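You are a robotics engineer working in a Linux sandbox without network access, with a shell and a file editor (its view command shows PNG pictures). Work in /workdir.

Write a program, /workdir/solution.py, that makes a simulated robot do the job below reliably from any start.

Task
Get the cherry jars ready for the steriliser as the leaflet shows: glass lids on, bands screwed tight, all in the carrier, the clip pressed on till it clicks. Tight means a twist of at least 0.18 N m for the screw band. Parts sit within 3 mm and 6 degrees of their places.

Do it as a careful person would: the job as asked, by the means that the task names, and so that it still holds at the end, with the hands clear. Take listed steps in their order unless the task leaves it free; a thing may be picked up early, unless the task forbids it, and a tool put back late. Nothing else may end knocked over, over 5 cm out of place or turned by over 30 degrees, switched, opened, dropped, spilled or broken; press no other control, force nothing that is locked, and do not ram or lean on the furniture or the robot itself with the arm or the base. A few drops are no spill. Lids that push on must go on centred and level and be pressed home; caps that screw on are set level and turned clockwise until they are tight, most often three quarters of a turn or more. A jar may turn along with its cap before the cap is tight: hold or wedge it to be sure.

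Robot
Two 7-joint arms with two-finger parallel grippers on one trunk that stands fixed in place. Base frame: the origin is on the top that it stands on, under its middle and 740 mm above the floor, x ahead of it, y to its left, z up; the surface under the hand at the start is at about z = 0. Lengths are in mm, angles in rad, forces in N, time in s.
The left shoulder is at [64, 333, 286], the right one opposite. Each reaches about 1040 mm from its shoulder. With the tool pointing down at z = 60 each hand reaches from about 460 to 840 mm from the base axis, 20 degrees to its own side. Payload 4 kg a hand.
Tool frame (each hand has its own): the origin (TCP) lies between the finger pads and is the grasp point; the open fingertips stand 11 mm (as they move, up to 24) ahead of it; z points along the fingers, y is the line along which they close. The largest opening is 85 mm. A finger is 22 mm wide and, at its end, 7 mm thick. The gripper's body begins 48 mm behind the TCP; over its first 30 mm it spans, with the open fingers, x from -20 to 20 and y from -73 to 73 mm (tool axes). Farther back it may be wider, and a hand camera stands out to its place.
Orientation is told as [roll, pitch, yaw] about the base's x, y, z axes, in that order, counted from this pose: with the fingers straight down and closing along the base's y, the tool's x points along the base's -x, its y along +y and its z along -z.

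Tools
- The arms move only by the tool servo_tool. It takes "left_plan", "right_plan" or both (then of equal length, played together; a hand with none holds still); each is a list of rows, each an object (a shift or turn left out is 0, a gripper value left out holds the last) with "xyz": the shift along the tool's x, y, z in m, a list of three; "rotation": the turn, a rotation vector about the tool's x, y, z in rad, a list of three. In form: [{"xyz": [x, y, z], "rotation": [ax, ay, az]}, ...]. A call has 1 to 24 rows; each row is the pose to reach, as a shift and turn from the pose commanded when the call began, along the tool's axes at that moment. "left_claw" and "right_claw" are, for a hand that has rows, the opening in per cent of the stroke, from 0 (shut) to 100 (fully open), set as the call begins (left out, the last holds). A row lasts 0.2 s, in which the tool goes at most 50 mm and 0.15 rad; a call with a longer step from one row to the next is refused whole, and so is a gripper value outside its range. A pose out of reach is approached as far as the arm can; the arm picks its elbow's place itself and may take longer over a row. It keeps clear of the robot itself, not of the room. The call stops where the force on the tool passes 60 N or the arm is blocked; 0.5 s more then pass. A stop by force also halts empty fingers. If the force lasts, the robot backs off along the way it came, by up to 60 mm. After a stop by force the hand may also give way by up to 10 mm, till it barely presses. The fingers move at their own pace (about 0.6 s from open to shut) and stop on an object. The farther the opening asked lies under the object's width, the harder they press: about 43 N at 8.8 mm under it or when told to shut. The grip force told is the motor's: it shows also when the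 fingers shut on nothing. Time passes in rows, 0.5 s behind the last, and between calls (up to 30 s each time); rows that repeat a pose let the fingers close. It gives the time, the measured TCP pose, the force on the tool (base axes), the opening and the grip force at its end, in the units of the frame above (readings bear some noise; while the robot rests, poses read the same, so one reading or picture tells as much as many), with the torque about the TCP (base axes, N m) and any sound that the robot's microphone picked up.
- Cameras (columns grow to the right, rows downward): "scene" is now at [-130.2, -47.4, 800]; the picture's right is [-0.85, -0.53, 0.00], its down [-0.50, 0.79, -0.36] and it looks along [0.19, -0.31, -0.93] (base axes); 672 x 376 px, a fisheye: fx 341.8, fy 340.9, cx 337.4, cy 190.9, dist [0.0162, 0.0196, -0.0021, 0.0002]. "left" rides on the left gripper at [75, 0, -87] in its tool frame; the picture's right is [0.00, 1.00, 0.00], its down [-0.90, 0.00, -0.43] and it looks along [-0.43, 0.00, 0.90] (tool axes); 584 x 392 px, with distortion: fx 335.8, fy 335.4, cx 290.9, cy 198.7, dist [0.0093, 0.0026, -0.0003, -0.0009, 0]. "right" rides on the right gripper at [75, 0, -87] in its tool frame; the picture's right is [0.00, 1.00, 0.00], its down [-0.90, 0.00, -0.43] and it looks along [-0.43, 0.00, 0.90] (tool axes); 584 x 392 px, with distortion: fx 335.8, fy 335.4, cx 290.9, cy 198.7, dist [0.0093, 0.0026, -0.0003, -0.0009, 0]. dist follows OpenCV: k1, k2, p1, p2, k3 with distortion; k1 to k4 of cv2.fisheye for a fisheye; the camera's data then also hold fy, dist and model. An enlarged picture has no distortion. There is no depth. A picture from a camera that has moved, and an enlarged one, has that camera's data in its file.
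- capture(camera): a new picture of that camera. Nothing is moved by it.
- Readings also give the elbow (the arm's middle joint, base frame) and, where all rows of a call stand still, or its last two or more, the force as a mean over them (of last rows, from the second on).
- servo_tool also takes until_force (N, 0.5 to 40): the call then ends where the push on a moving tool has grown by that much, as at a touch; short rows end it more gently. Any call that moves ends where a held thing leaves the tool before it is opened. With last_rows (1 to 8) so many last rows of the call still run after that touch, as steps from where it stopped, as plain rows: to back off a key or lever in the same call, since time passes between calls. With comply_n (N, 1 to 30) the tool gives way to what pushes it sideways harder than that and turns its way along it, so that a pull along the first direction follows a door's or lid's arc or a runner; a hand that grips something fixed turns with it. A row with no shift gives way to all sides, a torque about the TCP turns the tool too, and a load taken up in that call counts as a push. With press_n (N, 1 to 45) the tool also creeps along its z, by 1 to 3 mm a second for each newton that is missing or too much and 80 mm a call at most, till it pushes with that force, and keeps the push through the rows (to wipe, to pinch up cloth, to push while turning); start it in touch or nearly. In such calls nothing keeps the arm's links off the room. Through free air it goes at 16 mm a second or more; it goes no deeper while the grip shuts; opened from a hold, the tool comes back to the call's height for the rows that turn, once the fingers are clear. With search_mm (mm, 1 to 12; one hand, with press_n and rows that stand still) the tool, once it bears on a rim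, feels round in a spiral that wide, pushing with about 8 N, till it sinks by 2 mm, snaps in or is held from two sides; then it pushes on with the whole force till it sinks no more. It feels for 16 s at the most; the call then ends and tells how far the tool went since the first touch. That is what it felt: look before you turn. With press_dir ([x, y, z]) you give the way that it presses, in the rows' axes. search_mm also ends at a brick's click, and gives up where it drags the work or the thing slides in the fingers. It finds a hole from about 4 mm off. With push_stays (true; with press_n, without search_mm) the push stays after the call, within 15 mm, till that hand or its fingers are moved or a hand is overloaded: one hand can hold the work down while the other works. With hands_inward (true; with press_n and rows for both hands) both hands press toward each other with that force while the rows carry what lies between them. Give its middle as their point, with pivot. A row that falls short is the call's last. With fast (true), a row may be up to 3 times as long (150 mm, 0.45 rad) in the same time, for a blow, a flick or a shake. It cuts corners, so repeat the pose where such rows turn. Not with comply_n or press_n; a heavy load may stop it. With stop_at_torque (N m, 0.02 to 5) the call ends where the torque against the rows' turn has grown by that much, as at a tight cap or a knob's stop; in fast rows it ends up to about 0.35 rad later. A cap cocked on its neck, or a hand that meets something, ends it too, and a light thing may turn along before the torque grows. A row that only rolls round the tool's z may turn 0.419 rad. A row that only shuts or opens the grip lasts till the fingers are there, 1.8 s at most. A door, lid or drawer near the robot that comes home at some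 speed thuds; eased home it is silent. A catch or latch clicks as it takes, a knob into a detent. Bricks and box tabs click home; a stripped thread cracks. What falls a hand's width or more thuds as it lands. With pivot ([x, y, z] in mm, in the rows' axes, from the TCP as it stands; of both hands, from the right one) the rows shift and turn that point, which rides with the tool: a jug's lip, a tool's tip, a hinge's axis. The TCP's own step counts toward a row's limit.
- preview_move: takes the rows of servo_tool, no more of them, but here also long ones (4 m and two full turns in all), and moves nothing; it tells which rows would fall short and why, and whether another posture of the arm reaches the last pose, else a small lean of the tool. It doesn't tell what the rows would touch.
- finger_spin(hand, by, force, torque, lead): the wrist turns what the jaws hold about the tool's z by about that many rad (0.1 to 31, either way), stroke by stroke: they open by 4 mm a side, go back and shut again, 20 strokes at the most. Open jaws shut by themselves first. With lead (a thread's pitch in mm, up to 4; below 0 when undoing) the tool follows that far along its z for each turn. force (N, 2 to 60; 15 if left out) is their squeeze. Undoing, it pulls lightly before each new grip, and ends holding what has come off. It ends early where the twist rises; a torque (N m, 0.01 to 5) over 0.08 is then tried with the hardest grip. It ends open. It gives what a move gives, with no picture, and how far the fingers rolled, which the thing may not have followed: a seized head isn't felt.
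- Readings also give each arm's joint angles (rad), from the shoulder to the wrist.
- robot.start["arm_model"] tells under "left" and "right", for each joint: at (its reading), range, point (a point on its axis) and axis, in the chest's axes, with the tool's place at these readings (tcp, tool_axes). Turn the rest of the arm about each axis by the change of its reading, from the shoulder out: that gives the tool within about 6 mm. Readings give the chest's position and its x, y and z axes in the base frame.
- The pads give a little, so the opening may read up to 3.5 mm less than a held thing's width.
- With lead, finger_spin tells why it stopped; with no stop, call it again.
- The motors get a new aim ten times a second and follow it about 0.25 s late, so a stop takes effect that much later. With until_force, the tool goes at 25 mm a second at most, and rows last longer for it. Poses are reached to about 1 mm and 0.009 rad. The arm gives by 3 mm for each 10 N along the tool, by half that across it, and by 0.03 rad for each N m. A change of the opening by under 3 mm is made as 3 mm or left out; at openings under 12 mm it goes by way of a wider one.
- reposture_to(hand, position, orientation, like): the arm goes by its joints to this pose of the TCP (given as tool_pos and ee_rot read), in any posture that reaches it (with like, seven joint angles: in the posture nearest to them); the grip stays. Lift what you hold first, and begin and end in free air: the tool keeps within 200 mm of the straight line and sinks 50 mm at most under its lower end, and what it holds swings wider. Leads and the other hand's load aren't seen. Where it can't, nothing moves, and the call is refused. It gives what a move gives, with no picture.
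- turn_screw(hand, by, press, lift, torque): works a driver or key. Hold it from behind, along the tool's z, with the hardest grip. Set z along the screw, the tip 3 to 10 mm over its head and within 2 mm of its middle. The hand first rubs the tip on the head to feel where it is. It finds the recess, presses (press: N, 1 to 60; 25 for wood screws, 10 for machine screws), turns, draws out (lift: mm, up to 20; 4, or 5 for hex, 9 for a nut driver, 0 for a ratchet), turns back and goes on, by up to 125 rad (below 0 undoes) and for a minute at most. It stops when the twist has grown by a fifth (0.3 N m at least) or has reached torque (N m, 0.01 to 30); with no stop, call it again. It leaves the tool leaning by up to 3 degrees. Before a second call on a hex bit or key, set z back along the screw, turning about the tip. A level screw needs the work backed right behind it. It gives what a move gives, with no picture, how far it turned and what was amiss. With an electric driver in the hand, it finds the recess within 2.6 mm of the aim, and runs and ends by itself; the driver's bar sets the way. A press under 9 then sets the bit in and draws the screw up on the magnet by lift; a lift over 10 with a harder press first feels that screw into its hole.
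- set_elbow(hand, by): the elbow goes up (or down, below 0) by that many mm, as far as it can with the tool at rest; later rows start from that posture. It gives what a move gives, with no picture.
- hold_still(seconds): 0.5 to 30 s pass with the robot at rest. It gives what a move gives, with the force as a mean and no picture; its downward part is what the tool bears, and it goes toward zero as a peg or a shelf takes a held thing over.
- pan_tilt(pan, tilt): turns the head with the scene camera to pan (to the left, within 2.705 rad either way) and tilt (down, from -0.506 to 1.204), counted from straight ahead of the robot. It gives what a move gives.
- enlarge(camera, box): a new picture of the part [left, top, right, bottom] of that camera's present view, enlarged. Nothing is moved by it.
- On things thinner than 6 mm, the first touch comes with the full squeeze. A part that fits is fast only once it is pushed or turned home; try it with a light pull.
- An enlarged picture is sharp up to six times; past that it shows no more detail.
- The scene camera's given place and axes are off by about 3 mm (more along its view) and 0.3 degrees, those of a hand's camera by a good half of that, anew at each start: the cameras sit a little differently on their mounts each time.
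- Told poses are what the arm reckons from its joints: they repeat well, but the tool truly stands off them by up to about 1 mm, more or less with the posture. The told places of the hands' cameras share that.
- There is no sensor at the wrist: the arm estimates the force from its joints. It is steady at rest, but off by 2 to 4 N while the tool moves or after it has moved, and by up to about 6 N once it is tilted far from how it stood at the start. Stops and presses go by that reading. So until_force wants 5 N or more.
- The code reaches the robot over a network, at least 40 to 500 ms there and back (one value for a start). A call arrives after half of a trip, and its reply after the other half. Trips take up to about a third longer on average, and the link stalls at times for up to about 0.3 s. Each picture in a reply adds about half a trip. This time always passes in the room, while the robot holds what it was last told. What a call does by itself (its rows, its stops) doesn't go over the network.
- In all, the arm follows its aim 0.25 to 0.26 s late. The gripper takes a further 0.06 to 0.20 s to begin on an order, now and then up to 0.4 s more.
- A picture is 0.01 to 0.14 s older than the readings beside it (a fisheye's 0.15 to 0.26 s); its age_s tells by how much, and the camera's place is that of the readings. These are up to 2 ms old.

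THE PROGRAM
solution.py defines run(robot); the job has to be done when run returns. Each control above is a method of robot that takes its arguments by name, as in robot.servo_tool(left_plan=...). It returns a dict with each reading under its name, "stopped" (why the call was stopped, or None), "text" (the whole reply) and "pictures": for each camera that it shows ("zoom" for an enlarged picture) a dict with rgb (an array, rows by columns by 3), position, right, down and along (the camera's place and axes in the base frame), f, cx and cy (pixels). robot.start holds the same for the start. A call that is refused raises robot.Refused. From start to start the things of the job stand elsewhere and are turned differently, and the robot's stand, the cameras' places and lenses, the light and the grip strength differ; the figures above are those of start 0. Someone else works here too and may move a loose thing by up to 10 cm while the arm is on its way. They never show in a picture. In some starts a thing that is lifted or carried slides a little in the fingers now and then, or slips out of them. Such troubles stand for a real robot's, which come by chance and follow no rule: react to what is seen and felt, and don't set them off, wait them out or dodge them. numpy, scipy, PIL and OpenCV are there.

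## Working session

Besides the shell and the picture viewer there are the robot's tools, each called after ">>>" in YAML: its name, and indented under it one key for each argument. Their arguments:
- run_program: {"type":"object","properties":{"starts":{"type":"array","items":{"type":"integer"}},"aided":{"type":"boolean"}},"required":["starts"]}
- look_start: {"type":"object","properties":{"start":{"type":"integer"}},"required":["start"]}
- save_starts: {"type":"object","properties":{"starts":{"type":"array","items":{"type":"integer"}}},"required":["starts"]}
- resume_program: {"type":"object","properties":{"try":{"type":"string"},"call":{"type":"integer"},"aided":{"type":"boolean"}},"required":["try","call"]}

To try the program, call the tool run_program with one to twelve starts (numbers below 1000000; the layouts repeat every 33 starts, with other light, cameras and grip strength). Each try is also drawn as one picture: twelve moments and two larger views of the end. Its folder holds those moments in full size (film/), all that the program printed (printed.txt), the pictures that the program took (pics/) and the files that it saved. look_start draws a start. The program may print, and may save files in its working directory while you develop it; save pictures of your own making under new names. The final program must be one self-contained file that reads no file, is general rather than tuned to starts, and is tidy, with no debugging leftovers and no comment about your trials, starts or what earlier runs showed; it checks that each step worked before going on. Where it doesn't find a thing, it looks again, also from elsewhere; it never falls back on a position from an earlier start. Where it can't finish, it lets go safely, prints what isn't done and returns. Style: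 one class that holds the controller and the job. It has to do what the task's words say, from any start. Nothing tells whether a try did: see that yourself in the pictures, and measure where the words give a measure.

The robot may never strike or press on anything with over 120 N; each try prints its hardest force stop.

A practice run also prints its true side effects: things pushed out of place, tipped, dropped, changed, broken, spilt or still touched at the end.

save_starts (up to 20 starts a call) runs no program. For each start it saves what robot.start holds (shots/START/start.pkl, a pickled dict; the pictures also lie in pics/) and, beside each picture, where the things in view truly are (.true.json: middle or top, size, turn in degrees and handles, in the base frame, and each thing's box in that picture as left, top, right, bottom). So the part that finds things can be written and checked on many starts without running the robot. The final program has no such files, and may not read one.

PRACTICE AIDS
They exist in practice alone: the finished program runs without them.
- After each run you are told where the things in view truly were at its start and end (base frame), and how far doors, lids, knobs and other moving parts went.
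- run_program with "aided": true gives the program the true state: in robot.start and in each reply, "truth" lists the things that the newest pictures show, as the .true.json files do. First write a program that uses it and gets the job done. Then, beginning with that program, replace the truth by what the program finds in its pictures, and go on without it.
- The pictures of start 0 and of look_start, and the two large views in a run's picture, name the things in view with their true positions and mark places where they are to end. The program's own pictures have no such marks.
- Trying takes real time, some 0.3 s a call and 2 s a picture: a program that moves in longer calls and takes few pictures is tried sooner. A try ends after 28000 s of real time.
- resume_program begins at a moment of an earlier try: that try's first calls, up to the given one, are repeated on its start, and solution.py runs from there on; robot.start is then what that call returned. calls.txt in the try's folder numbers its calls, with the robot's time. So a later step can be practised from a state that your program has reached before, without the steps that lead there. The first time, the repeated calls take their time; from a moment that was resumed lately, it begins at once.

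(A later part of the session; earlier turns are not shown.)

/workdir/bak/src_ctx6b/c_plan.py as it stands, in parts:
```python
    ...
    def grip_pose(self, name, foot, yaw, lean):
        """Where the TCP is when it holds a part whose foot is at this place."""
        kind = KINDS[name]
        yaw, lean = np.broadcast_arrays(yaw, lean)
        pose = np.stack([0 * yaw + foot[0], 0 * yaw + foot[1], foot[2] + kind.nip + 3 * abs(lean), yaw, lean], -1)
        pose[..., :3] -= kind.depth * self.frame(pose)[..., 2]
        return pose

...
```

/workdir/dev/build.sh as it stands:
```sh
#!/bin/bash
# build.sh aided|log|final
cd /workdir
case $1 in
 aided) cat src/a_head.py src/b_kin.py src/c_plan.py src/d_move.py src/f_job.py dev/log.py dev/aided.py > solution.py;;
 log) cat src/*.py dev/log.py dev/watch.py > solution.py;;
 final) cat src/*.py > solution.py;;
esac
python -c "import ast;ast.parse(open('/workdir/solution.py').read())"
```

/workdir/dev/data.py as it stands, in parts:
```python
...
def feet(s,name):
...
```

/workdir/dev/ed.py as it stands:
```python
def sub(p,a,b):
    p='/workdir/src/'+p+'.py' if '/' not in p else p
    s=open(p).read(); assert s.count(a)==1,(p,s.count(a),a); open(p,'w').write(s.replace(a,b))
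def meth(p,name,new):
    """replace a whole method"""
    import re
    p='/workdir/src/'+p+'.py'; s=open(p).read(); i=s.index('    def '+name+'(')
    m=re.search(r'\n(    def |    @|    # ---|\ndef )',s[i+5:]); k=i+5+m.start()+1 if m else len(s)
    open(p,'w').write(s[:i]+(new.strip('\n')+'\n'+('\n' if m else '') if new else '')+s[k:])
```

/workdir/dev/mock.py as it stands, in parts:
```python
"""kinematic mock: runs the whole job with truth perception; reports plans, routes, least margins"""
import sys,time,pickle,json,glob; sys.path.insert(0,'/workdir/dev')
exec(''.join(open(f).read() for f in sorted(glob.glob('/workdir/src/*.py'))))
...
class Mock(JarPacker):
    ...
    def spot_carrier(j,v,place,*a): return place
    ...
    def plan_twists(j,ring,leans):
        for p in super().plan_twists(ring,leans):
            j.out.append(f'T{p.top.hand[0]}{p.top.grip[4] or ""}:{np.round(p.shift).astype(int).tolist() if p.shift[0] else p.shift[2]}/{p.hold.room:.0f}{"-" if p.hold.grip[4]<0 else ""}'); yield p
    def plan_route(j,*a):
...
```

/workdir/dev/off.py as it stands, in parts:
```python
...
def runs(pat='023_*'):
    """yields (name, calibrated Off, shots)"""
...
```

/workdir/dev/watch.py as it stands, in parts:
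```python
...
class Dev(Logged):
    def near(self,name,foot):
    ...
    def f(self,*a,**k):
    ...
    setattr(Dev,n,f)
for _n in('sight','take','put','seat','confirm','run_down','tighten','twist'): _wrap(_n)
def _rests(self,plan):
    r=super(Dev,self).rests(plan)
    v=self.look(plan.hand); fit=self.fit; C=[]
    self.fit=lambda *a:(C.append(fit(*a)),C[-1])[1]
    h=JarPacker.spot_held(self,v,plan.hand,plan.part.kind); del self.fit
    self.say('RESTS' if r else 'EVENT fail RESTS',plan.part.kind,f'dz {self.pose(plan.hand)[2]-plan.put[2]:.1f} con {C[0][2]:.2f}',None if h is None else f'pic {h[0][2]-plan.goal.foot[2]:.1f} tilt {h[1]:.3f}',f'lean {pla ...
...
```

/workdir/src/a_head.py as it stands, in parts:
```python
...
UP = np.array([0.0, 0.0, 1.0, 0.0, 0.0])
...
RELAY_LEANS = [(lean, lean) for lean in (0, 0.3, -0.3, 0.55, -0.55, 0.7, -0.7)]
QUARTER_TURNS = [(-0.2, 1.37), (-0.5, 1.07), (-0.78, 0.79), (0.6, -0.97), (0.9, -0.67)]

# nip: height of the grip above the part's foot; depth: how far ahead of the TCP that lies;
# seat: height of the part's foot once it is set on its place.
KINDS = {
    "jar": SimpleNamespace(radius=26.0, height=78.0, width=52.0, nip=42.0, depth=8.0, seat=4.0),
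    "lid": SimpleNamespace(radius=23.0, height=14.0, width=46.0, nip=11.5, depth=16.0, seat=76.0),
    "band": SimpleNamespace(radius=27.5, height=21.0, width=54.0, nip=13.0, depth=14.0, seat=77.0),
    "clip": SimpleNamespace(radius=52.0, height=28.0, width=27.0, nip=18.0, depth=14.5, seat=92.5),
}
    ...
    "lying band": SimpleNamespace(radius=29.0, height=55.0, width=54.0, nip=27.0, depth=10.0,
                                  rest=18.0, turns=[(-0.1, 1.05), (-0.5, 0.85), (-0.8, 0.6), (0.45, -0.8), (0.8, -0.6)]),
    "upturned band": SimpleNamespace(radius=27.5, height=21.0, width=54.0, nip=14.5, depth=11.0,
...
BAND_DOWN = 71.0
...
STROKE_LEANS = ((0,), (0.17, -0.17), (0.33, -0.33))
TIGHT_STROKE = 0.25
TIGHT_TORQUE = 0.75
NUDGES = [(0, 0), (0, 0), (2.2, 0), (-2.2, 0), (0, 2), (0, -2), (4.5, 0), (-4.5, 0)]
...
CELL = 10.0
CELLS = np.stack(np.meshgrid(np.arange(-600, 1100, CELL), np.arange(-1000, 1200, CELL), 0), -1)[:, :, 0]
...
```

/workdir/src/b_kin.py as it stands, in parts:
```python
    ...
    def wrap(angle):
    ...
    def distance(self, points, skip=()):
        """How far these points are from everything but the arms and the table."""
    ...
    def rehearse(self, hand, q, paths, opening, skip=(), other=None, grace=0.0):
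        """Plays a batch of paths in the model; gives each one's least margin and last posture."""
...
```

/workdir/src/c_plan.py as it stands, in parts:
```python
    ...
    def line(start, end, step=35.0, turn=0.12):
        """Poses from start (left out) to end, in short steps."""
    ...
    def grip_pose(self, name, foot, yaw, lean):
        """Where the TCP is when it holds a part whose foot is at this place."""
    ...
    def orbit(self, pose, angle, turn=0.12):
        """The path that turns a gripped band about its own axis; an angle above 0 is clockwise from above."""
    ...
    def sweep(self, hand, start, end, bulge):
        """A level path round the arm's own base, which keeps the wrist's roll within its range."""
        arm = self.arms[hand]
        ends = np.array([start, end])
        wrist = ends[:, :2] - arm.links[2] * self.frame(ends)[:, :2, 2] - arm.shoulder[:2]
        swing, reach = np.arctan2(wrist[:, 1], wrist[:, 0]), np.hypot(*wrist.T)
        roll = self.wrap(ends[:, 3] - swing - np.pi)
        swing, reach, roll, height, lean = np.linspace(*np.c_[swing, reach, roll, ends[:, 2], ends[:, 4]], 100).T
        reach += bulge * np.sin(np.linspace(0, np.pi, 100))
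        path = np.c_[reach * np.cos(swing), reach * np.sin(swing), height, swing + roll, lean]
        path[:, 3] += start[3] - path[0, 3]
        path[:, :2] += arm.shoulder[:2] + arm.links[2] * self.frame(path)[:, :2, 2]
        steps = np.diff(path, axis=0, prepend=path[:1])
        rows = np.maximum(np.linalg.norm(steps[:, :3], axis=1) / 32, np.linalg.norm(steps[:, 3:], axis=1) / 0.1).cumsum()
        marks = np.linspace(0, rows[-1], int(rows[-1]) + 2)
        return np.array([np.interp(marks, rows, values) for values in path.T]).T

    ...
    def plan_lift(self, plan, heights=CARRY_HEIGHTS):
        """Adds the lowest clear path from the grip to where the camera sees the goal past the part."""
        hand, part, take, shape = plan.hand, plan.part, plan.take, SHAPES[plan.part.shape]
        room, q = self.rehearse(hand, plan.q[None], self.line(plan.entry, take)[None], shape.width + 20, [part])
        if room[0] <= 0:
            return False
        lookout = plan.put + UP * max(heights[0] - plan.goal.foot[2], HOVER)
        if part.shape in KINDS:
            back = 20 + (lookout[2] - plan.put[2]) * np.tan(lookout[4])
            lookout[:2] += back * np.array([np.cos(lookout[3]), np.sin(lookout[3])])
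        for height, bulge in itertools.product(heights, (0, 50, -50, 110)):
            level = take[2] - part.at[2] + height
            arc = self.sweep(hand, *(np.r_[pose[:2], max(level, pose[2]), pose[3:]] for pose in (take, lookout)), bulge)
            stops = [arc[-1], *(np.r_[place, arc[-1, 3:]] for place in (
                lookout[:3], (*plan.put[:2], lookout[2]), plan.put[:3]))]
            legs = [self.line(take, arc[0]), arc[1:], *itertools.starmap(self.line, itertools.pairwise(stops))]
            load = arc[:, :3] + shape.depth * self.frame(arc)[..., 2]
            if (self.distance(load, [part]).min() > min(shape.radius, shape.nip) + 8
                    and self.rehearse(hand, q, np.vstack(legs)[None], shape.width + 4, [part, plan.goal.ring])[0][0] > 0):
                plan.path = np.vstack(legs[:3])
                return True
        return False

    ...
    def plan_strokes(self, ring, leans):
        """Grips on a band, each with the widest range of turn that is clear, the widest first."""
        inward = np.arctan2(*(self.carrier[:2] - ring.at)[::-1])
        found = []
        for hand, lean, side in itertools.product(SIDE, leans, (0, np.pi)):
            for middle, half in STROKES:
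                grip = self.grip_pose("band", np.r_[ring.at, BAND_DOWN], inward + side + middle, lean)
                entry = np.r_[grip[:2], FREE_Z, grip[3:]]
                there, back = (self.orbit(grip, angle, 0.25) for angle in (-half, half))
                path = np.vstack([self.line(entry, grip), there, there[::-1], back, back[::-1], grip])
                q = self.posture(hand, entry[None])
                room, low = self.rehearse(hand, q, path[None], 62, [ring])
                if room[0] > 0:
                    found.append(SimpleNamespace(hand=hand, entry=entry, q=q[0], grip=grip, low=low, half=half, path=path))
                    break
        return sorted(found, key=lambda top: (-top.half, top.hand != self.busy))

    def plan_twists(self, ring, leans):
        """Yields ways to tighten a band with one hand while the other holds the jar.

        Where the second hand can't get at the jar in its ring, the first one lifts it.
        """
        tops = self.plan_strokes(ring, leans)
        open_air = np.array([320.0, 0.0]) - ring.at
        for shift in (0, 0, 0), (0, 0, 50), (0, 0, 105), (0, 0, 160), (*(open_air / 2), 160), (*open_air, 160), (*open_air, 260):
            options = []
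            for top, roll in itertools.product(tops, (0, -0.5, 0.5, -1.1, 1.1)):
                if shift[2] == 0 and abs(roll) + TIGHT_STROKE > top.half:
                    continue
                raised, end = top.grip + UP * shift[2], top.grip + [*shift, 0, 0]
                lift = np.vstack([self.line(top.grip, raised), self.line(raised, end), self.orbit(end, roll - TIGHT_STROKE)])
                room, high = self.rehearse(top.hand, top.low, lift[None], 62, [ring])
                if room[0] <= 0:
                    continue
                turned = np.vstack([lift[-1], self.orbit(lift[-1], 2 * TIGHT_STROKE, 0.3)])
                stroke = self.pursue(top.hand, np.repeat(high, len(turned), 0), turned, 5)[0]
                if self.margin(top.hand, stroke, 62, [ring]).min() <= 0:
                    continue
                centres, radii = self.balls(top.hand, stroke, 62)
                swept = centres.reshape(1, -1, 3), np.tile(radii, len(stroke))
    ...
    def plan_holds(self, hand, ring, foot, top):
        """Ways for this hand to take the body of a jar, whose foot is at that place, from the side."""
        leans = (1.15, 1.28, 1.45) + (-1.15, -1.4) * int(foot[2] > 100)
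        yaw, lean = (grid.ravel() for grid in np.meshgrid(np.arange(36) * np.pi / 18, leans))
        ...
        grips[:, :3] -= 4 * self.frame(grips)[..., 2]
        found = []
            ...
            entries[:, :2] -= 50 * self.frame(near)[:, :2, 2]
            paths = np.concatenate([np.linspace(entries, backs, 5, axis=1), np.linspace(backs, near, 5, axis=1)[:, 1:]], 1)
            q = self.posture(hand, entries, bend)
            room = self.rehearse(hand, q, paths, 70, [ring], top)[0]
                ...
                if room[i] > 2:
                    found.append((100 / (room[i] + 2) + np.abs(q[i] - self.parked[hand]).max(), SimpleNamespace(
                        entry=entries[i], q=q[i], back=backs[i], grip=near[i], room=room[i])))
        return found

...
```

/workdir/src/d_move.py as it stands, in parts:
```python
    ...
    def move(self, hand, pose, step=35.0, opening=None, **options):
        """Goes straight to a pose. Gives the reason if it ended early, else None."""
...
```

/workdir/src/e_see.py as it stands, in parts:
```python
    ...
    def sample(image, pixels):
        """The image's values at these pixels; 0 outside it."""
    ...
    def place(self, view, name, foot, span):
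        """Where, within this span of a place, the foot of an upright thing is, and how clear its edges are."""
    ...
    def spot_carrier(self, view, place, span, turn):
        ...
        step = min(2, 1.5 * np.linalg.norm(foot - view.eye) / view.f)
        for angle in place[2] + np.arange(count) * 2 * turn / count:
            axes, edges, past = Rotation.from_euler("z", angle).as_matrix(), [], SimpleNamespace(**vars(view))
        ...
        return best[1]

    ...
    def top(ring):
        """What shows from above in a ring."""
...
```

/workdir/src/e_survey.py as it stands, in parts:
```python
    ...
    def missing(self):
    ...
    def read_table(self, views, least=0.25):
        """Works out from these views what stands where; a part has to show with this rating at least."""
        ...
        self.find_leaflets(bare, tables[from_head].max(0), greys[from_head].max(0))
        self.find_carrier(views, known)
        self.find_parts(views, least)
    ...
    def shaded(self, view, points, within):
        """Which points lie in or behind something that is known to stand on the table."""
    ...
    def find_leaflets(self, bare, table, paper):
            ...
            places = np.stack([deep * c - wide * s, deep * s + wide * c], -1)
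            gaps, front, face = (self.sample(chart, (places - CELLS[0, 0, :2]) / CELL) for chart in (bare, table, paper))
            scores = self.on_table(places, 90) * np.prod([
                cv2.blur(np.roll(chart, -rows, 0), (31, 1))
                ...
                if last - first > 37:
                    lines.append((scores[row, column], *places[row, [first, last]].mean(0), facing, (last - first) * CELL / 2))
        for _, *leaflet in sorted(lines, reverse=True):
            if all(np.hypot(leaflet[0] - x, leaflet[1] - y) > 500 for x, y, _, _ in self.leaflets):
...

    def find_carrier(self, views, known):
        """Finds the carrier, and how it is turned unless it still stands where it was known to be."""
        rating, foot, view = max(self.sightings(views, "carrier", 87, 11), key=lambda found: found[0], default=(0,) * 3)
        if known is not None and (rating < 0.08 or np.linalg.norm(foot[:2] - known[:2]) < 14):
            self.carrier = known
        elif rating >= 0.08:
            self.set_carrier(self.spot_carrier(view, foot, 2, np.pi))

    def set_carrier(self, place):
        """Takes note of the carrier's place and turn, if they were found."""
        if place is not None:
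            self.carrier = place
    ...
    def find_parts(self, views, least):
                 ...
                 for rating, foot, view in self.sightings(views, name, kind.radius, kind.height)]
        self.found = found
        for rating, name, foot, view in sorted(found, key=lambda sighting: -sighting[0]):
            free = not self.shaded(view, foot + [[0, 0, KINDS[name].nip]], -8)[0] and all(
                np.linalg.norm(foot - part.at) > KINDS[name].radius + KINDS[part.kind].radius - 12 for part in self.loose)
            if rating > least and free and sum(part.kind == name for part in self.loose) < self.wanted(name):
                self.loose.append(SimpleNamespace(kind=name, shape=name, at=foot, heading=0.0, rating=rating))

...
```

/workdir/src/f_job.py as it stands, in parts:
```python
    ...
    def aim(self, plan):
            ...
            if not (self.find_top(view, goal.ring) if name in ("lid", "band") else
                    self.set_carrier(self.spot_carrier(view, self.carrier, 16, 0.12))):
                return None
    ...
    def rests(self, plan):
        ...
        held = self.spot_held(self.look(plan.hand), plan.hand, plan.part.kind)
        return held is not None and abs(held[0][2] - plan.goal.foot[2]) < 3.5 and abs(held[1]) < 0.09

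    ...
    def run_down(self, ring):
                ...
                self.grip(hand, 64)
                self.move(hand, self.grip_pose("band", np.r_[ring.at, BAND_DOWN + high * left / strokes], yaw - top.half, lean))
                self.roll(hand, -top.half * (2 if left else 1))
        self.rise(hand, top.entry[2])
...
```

```bash
cd /workdir && cat > /tmp/e3.py <<'E'
import sys; sys.path.insert(0,'/workdir/dev')
from ed import *
sub('a_head','''QUARTER_TURNS = [(-0.2, 1.37), (-0.5, 1.07), (-0.78, 0.79), (0.6, -0.97), (0.9, -0.67)]
''','''QUARTER_TURNS = [(-0.2, 1.37), (-0.5, 1.07), (-0.78, 0.79), (0.6, -0.97), (0.9, -0.67)]
SHORT_TURNS = [(-0.1, 1.05), (-0.5, 0.85), (-0.8, 0.6), (0.45, -0.8), (0.8, -0.6)]
''')
sub('a_head','turns=[(-0.1, 1.05), (-0.5, 0.85), (-0.8, 0.6), (0.45, -0.8), (0.8, -0.6)]),','turns=SHORT_TURNS),')
sub('c_plan','''        rows = np.maximum(np.linalg.norm(steps[:, :3], axis=1) / 32, np.linalg.norm(steps[:, 3:], axis=1) / 0.1).cumsum()
''','''        shifts, turns = np.linalg.norm(steps[:, :3], axis=1), np.linalg.norm(steps[:, 3:], axis=1)
        rows = np.maximum(shifts / 32, turns / 0.1).cumsum()
''')
sub('c_plan','''            if (self.distance(load, [part]).min() > min(shape.radius, shape.nip) + 8
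                    and self.rehearse(hand, q, np.vstack(legs)[None], shape.width + 4, [part, plan.goal.ring])[0][0] > 0):
''','''            if self.distance(load, [part]).min() <= min(shape.radius, shape.nip) + 8:
                continue
            room, _ = self.rehearse(hand, q, np.vstack(legs)[None], shape.width + 4, [part, plan.goal.ring])
            if room[0] > 0:
''')
sub('c_plan','''                    found.append(SimpleNamespace(hand=hand, entry=entry, q=q[0], grip=grip, low=low, half=half, path=path))
''','''                    found.append(SimpleNamespace(hand=hand, entry=entry, q=q[0], grip=grip,
                                                 low=low, half=half, path=path))
''')
sub('c_plan','''        for shift in (0, 0, 0), (0, 0, 50), (0, 0, 105), (0, 0, 160), (*(open_air / 2), 160), (*open_air, 160), (*open_air, 260):
            options = []
''','''        for share, height in JAR_LIFTS:
            shift, options = (*(share * (OPEN_AIR - ring.at)), height), []
''')
sub('c_plan','''        open_air = np.array([320.0, 0.0]) - ring.at
''','')
sub('c_plan','''                if shift[2] == 0 and abs(roll) + TIGHT_STROKE > top.half:
                    continue
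                raised, end = top.grip + UP * shift[2], top.grip + [*shift, 0, 0]
                lift = np.vstack([self.line(top.grip, raised), self.line(raised, end), self.orbit(end, roll - TIGHT_STROKE)])
''','''                if height == 0 and abs(roll) + TIGHT_STROKE > top.half:
                    continue
                raised, end = top.grip + UP * height, top.grip + [*shift, 0, 0]
                lift = np.vstack([self.line(top.grip, raised), self.line(raised, end),
                                  self.orbit(end, roll - TIGHT_STROKE)])
''')
sub('a_head','''TIGHT_STROKE = 0.25
''','''# Where a jar may be lifted for the second hand: share of the way to the open air between the arms, and height.
JAR_LIFTS = ((0, 0), (0, 50), (0, 105), (0, 160), (0.5, 160), (1, 160), (1, 260))
OPEN_AIR = np.array([320.0, 0.0])
TIGHT_STROKE = 0.25
''')
sub('c_plan','''            paths = np.concatenate([np.linspace(entries, backs, 5, axis=1), np.linspace(backs, near, 5, axis=1)[:, 1:]], 1)
''','''            paths = np.hstack([np.linspace(entries, backs, 5, axis=1), np.linspace(backs, near, 5, axis=1)[:, 1:]])
''')
sub('c_plan','''                    found.append((100 / (room[i] + 2) + np.abs(q[i] - self.parked[hand]).max(), SimpleNamespace(
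                        entry=entries[i], q=q[i], back=backs[i], grip=near[i], room=room[i])))
''','''                    cost = 100 / (room[i] + 2) + np.abs(q[i] - self.parked[hand]).max()
                    found.append((cost, SimpleNamespace(entry=entries[i], q=q[i], back=backs[i], grip=near[i])))
''')
sub('/workdir/dev/mock.py','/{p.hold.room:.0f}','')
sub('e_survey','''            gaps, front, face = (self.sample(chart, (places - CELLS[0, 0, :2]) / CELL) for chart in (bare, table, paper))
''','''            cells = (places - CELLS[0, 0, :2]) / CELL
            gaps, front, face = (self.sample(chart, cells) for chart in (bare, table, paper))
''')
sub('e_survey','''                    lines.append((scores[row, column], *places[row, [first, last]].mean(0), facing, (last - first) * CELL / 2))
''','''                    middle = places[row, [first, last]].mean(0)
                    lines.append((scores[row, column], *middle, facing, (last - first) * CELL / 2))
''')
sub('e_survey','''        self.found = found
''','')
sub('e_survey','''            free = not self.shaded(view, foot + [[0, 0, KINDS[name].nip]], -8)[0] and all(
                np.linalg.norm(foot - part.at) > KINDS[name].radius + KINDS[part.kind].radius - 12 for part in self.loose)
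''','''            kind = KINDS[name]
            free = not self.shaded(view, foot + [[0, 0, kind.nip]], -8)[0] and all(
                np.linalg.norm(foot - part.at) > kind.radius + KINDS[part.kind].radius - 12 for part in self.loose)
''')
sub('e_survey',', heading=0.0, rating=rating))',', heading=0.0))')
meth('e_survey','find_carrier','''
    def find_carrier(self, views, known):
        """Finds the carrier, and how it is turned unless it still stands where it was known to be."""
        sightings = self.sightings(views, "carrier", 87, 11)
        rating, foot, view = max(sightings, key=lambda sighting: sighting[0], default=(0, None, None))
        if known is not None and (rating < 0.08 or np.linalg.norm(foot[:2] - known[:2]) < 14):
            self.carrier = known
        elif rating >= 0.08:
            turn = 0.0 if known is None else known[2]
            self.set_carrier(self.spot_carrier(view, np.r_[foot[:2], turn], 2, np.pi / 3))
''')
sub('e_see','for angle in place[2] + np.arange(count) * 2 * turn / count:','for angle in place[2] + (2 * np.arange(count) + 1 - count) * turn / count:')
sub('f_job','abs(held[0][2] - plan.goal.foot[2]) < 3.5','-2.5 < held[0][2] - plan.goal.foot[2] < 4')
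sub('f_job','''                self.move(hand, self.grip_pose("band", np.r_[ring.at, BAND_DOWN + high * left / strokes], yaw - top.half, lean))
''','''                foot = np.r_[ring.at, BAND_DOWN + high * left / strokes]
                self.move(hand, self.grip_pose("band", foot, yaw - top.half, lean))
''')
E
python /tmp/e3.py; grep -n -E "^.{121,}$" src/*.py; cat dev/evalsurvey.py; grep -h "SPOT sight lid ok" runs/036_start228/log.txt | head -8
```

```text
import sys,time; sys.path.insert(0,'/workdir/dev')
from off import *
np.set_printoptions(suppress=True,linewidth=200)
ims=[];lab=[]
for name,j,S in runs(sys.argv[1]):
    st=int(name.split('start')[1]); T={'truth':things(st%33)}
    S=[s for s in S if 'survey' in s['who'] and 'calib' not in s['who']][:5]; V=[j.view(s) for s in S]; t0=time.time(); j.read_table(V)
    out=[]
    for p in j.loose:
        F=feet(T,p.kind); e=min(np.hypot(*(f[:2]-p.at[:2])) for f in F) if F else 999
        out.append(f'{p.kind[0]}{p.rating:.2f}/{e:.0f}')
    fp=max([(round(float(r),2),n) for r,n,f,_ in j.found if all(p.kind!=n or np.linalg.norm(p.at-f)>20 for p in j.loose)],default=None)
    c=feet(T,'carrier')[0]; ce=np.hypot(*(c[:2]-j.carrier[:2])); ae=np.degrees(j.wrap(3*(j.carrier[2]-np.radians(c[3]+90)))/3)
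    L=[t for t in T['truth'] if t['name']=='jar leaflet'][0]; f=np.radians(L['yaw']+90); d=np.array([np.cos(f),np.sin(f)]); m=np.array(L['centre'][:2])-96.5*d
    le=[(int((l[:2]-m)@d),int((l[:2]-m)@[-d[1],d[0]]),int(np.degrees(j.wrap(l[2]-f))),int(l[3])) for l in map(np.array,j.leaflets)]
    print(st,len(j.loose),'min',min(out,key=lambda o:o[1:5]),'maxerr',max(out,key=lambda o:int(o.split('/')[1])),'next',fp,f'car {ce:.0f} {ae:.0f}',le,'tab',np.round(j.table[1]),int(np.degrees(j.wrap(2*(np.radians(j.table[2]+90*(j.table[1][0]>j.table[1][1]))-f))/2)),'cl',len(j.clutter),f'{time.time()-t0:.0f}s',flush=True)
    x,y=np.meshgrid(np.arange(900,-450,-4.),np.arange(1100,-900,-4.),indexing='ij'); P=np.stack([x,y,0*x],-1); top=np.zeros(x.shape+(3,),np.uint8)
    for v in(V[2],V[4],V[3]):
        c=j.sample(v.rgb,j.project(v,P)); ok=c.sum(-1)>0; top[ok]=c[ok]
    px=lambda p:(int((1100-p[1])/4),int((900-p[0])/4))
    for c in j.clutter: cv2.circle(top,px(c),int(c[2]/4),(255,int(255-c[3]),0),1)
    for p in j.loose: cv2.circle(top,px(p.at),int(KINDS[p.kind].radius/4+2),(0,200,0),1)
    for l in j.leaflets: w=np.array([-np.sin(l[2]),np.cos(l[2])])*l[3]; cv2.line(top,px(l[:2]+w),px(l[:2]-w),(255,0,255),2)
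    cv2.polylines(top,[np.array([px(p) for p in cv2.boxPoints(j.table)])],True,(0,0,255)); ims.append(top); lab.append(st)
mont(ims,3,labels=lab)
SPOT sight lid ok con 0.60 col 0.76 moved [2.7, 4.5] true ([-2.6, -1.5, 0.0], 0, 174.0)
SPOT sight lid ok con 0.65 col 1.00 moved [-2.7, -1.8] true ([0.0, 0.3, 0.0], 0, 174.0)
SPOT sight lid ok con 0.64 col 1.00 moved [-0.1, 2.7] true ([-0.2, -0.2, 0.0], 0, 174.0)
SPOT sight lid ok con 0.57 col 1.00 moved [2.6, 1.0] true ([0.4, -0.2, 0.0], 0, 97.0)
SPOT sight lid ok con 0.52 col 1.00 moved [-1.7, 0.3] true ([0.4, -0.7, 0.0], 0, 117.0)
```

```bash
cd /workdir && cat > dev/evalcar.py <<'E'
import sys,time; sys.path.insert(0,'/workdir/dev')
from off import *
for pat in sys.argv[1:]:
 for name,j,S in runs(pat):
    idx=[i for i,s in enumerate(S) if s['who'].startswith('look<survey') and s['cam']=='left' and S[i+1]['cam']=='right']; out=[]
    for i in idx[:3]:
        G=S[i:i+5]; T={'truth':list({str(t['centre']):t for s in G for t in s['truth'] or []}.values())}
        c=feet(T,'carrier')[0]; true=np.r_[c[:2],np.radians(c[3]+90)]; j.set_carrier(true)
        for r in j.rings:
            r.holds=[k for k in('jar','lid','band') if any(np.linalg.norm(f[:2]-r.at)<6 for f in feet(T,k))]; r.seat=[0,4,76,74][len(r.holds)]
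        j.carrier=None if i==idx[0] else true+[60,0,0]
        j.read_table([j.view(s) for s in G])
        out.append(f"{sum(len(r.holds) for r in j.rings)}:{np.linalg.norm(j.carrier[:2]-true[:2]):.0f}/{np.degrees(j.wrap(3*(j.carrier[2]-true[2]))/3):.0f}"+('M' if j.missing() else ''))
    print(name[-3:],*out,end=' | ',flush=True)
E
(python dev/evalcar.py '036_*' '032_*' > /tmp/a.txt &  python dev/evalcar.py '035_*' '026_*' > /tmp/b.txt; wait); cat /tmp/a.txt /tmp/b.txt
```

```text
201 0:12/0 5:5/1 | 211 0:1/-0 | 212 0:13/-0 | 213 0:10/1 | 217 0:6/2M 2:5/2M 9:3/1M | 222 0:7/1 | 225 0:1/-0 | 226 0:5/-0 | 227 0:0/-1 | 228 0:2/-0 3:2/0 | 229 0:2/-1M | 230 0:4/-1 | 151 0:9/2 2:8/1 2:7/1 | 159 0:4/0 2:7/0 2:7/1 | 165 0:10/1 | 167 0:7/1 | 168 0:8/1 0:9/0 8:6/-1M | 169 0:1/-0 | 171 0:3/0 | 172 0:3/-3 3:5/-0 5:3/-1 | 173 0:7/0 | 174 0:6/0 | 175 0:3/-1 | 176 0:3/-0 6:4/-0 | 177 0:3/1 | 184 0:3/0 2:5/1 2:5/1 | 116 | 117 | 118 | 119 | 120 | 121 | 122 | 123 | 124 | 125 | 126 | 127 | 
```

```bash
cd /workdir && python - <<'E'
import sys; sys.path.insert(0,'/workdir/dev')
from ed import *
sub('f_job','self.spot_carrier(view, self.carrier, 16, 0.12)','self.spot_carrier(view, self.carrier, 22, 0.12)')
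s=open('dev/watch.py').read(); s=s[:s.index('def _rests')].replace("'seat','confirm'","'seat','rests','confirm'"); open('dev/watch.py','w').write(s)
E
cat dev/mockall.sh; time bash dev/mockall.sh 0 32 | cut -c1-200; bash dev/build.sh log; cp -r src bak/src_ctx8b
```

```text
#!/bin/bash
cd /workdir; export OMP_NUM_THREADS=1; a=${1:-0}; b=${2:-32}
(python dev/mock.py $(seq $a 2 $b) > /tmp/a.txt 2>&1 &  python dev/mock.py $(seq $((a+1)) 2 $b) > /tmp/b.txt 2>&1; wait); cat /tmp/a.txt /tmp/b.txt
0 jL jL jL lL lR lR bR bR bR Tl:105- noroute noroute Tl:105- Tl:0 cR | 740s cpu16
2 jR jR jR lL-0.3 lR lR bL bL bL+0.3 Tr:0 Tr:0 Tl:0 cR | 798s cpu7
4 jR-0.2 jR-0.2 ~jL-0.6h280 jL lL lR+0.2 lR-0.3 bR bL bR Tr:105- Tr:105- Tl:0 cL | 813s cpu11
6 jR-0.3 jR jL lL lL+0.2 lR bR bL-0.3 bL Tl:105- Tl:0 Tl:50 cL | 773s cpu11
8 jR+0.2 jR-0.3 jL lL lL lL bL bL bR Tr:50 Tr:0 Tl:0 cL | 752s cpu10
10 jR jR-0.2 jL lL lL lL bL bL bL Tr:0 Tr:0 Tl:0 cL | 777s cpu9
12 jR jR jR lR lR+0.2 lL-0.3 bL bR bR+0.2 Tr:50 Tr:0 Tl:0 cL | 754s cpu9
14 jR jR jL lL lR lR bL bL+0.2 bL Tl:50 Tr:0 Tl:0 cR | 776s cpu10
16 jR jR jL lL lR lR-0.2 bR bR bL Tl:105- Tl:0 Tr:0 cR | 791s cpu11
18 jL jR jR lR lR+0.2 lR bL+0.2 bR bR Tr:0 Tr:105- Tl:0 cR | 774s cpu10
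20 jR jR jR lL lL-0.3 lL+0.2 bL bR bR Tr:0 Tr:105- Tl:0 cR | 769s cpu10
22 jL jR jL lL lL lL bL bL-0.2 bR Tr:105- Tr:0 Tl:0 cL | 765s cpu11
24 jR jR jR lL lL-0.3 lL+0.3 bL bR bR Tl:50 Tr:0 Tr:0 cL | 781s cpu9
26 jR jL jL lL lL lL bL bL bL-0.2 Tr:0 Tr:0 Tl:0 cR | 790s cpu9
28 jL jL jL lL lL lL-0.3 bL+0.2 bR ~bR-0.6 bL noroute noroute noroute noroute noroute noroute noroute noroute noroute noroute noroute noroute Tl:160- Tl:0 Tr:0 cR | 799s cpu28
30 jL jL jL-0.2 lL lL lL bR bR bL-0.3 Tr:0 Tr:105- Tl:0 cL | 764s cpu11
32 jR jR jR lR lR lR bL bL bL Tl:50 Tr:0 Tl:0 cR | 770s cpu10
1 jR jR jR lL-0.2 lL lL+0.2 bL bL bR Tl:0 Tr:0 Tr:105- cR | 786s cpu11
3 jL jR jR-0.2 lL lR lL bL bL bR Tl:0 Tr:0 Tl:0 cL | 797s cpu8
5 jR jR jR lL lL lL+0.3 bL-0.3 bL bR Tr:105- Tl:0 Tr:0 cR | 801s cpu10
7 jR jR-0.2 jL-0.3h281 lR lR+0.2 lR bR bL bL+0.3 Tr:50 Tr:105- Tl:0 cR | 833s cpu10
9 jR jR jR lR lL lL+0.2 bL bL bR Tr:105- Tr:0 Tl:0 cL | 756s cpu11
11 jL jL jR lL lR lR bR bR-0.2 bR Tl:105- Tl:105- Tl:0 cL | 757s cpu12
13 jR jR jR lL lL+0.2 lR bR bR bR Tl:105- Tl:105- Tl:0 cL | 754s cpu12
15 jL jL jL lR-0.2 lR lR bL bR bR Tl:0 Tl:105- noroute noroute noroute noroute noroute noroute noroute noroute Tl:105- cR | 766s cpu22
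17 jR jR jL lL lL lR bR bL bL+0.3 Tl:0 Tr:0 Tr:105- cR | 769s cpu10
19 jR noroute jR+0.2 jL-0.3h281 lL+0.2 lL+0.3 lL-0.3 bR bR bR-0.2 Tr:105- Tr:[129, -156, 260]- Tr:[176, -223, 260]- cR | 794s cpu15
21 jR jL jR lR lL lL+0.3 bR bL bR Tl:0 Tr:0 Tr:0 cR | 815s cpu8
23 jR jR jR-0.2 lR lR lL+0.2 bR bL bL Tl:105- Tr:0 Tl:0 cR | 778s cpu10
25 jR jR jR-0.2 lR lL lL-0.3 bL bR bR Tl:0 Tr:0 Tl:0 cL | 791s cpu9
27 jL jL+0.2 jL+0.3h281 lL+0.2 lR-0.3 ~lR lL-0.2 bL bR-0.3 bL+0.3 Tl:50 Tl:105- noroute noroute noroute noroute noroute noroute Tl:105- cL | 900s cpu12
29 jR jR jR lR lR-0.2 lR bL bR bL-0.2 Tl:0 Tr:0 Tl:0 cL | 772s cpu8
31 jR jR jR lL lL lL+0.3 bL bL bR+0.2 Tl:0 Tr:0 Tl:0 cR | 807s cpu9
real	3m10.180s
user	5m53.337s
sys	0m13.719s
```

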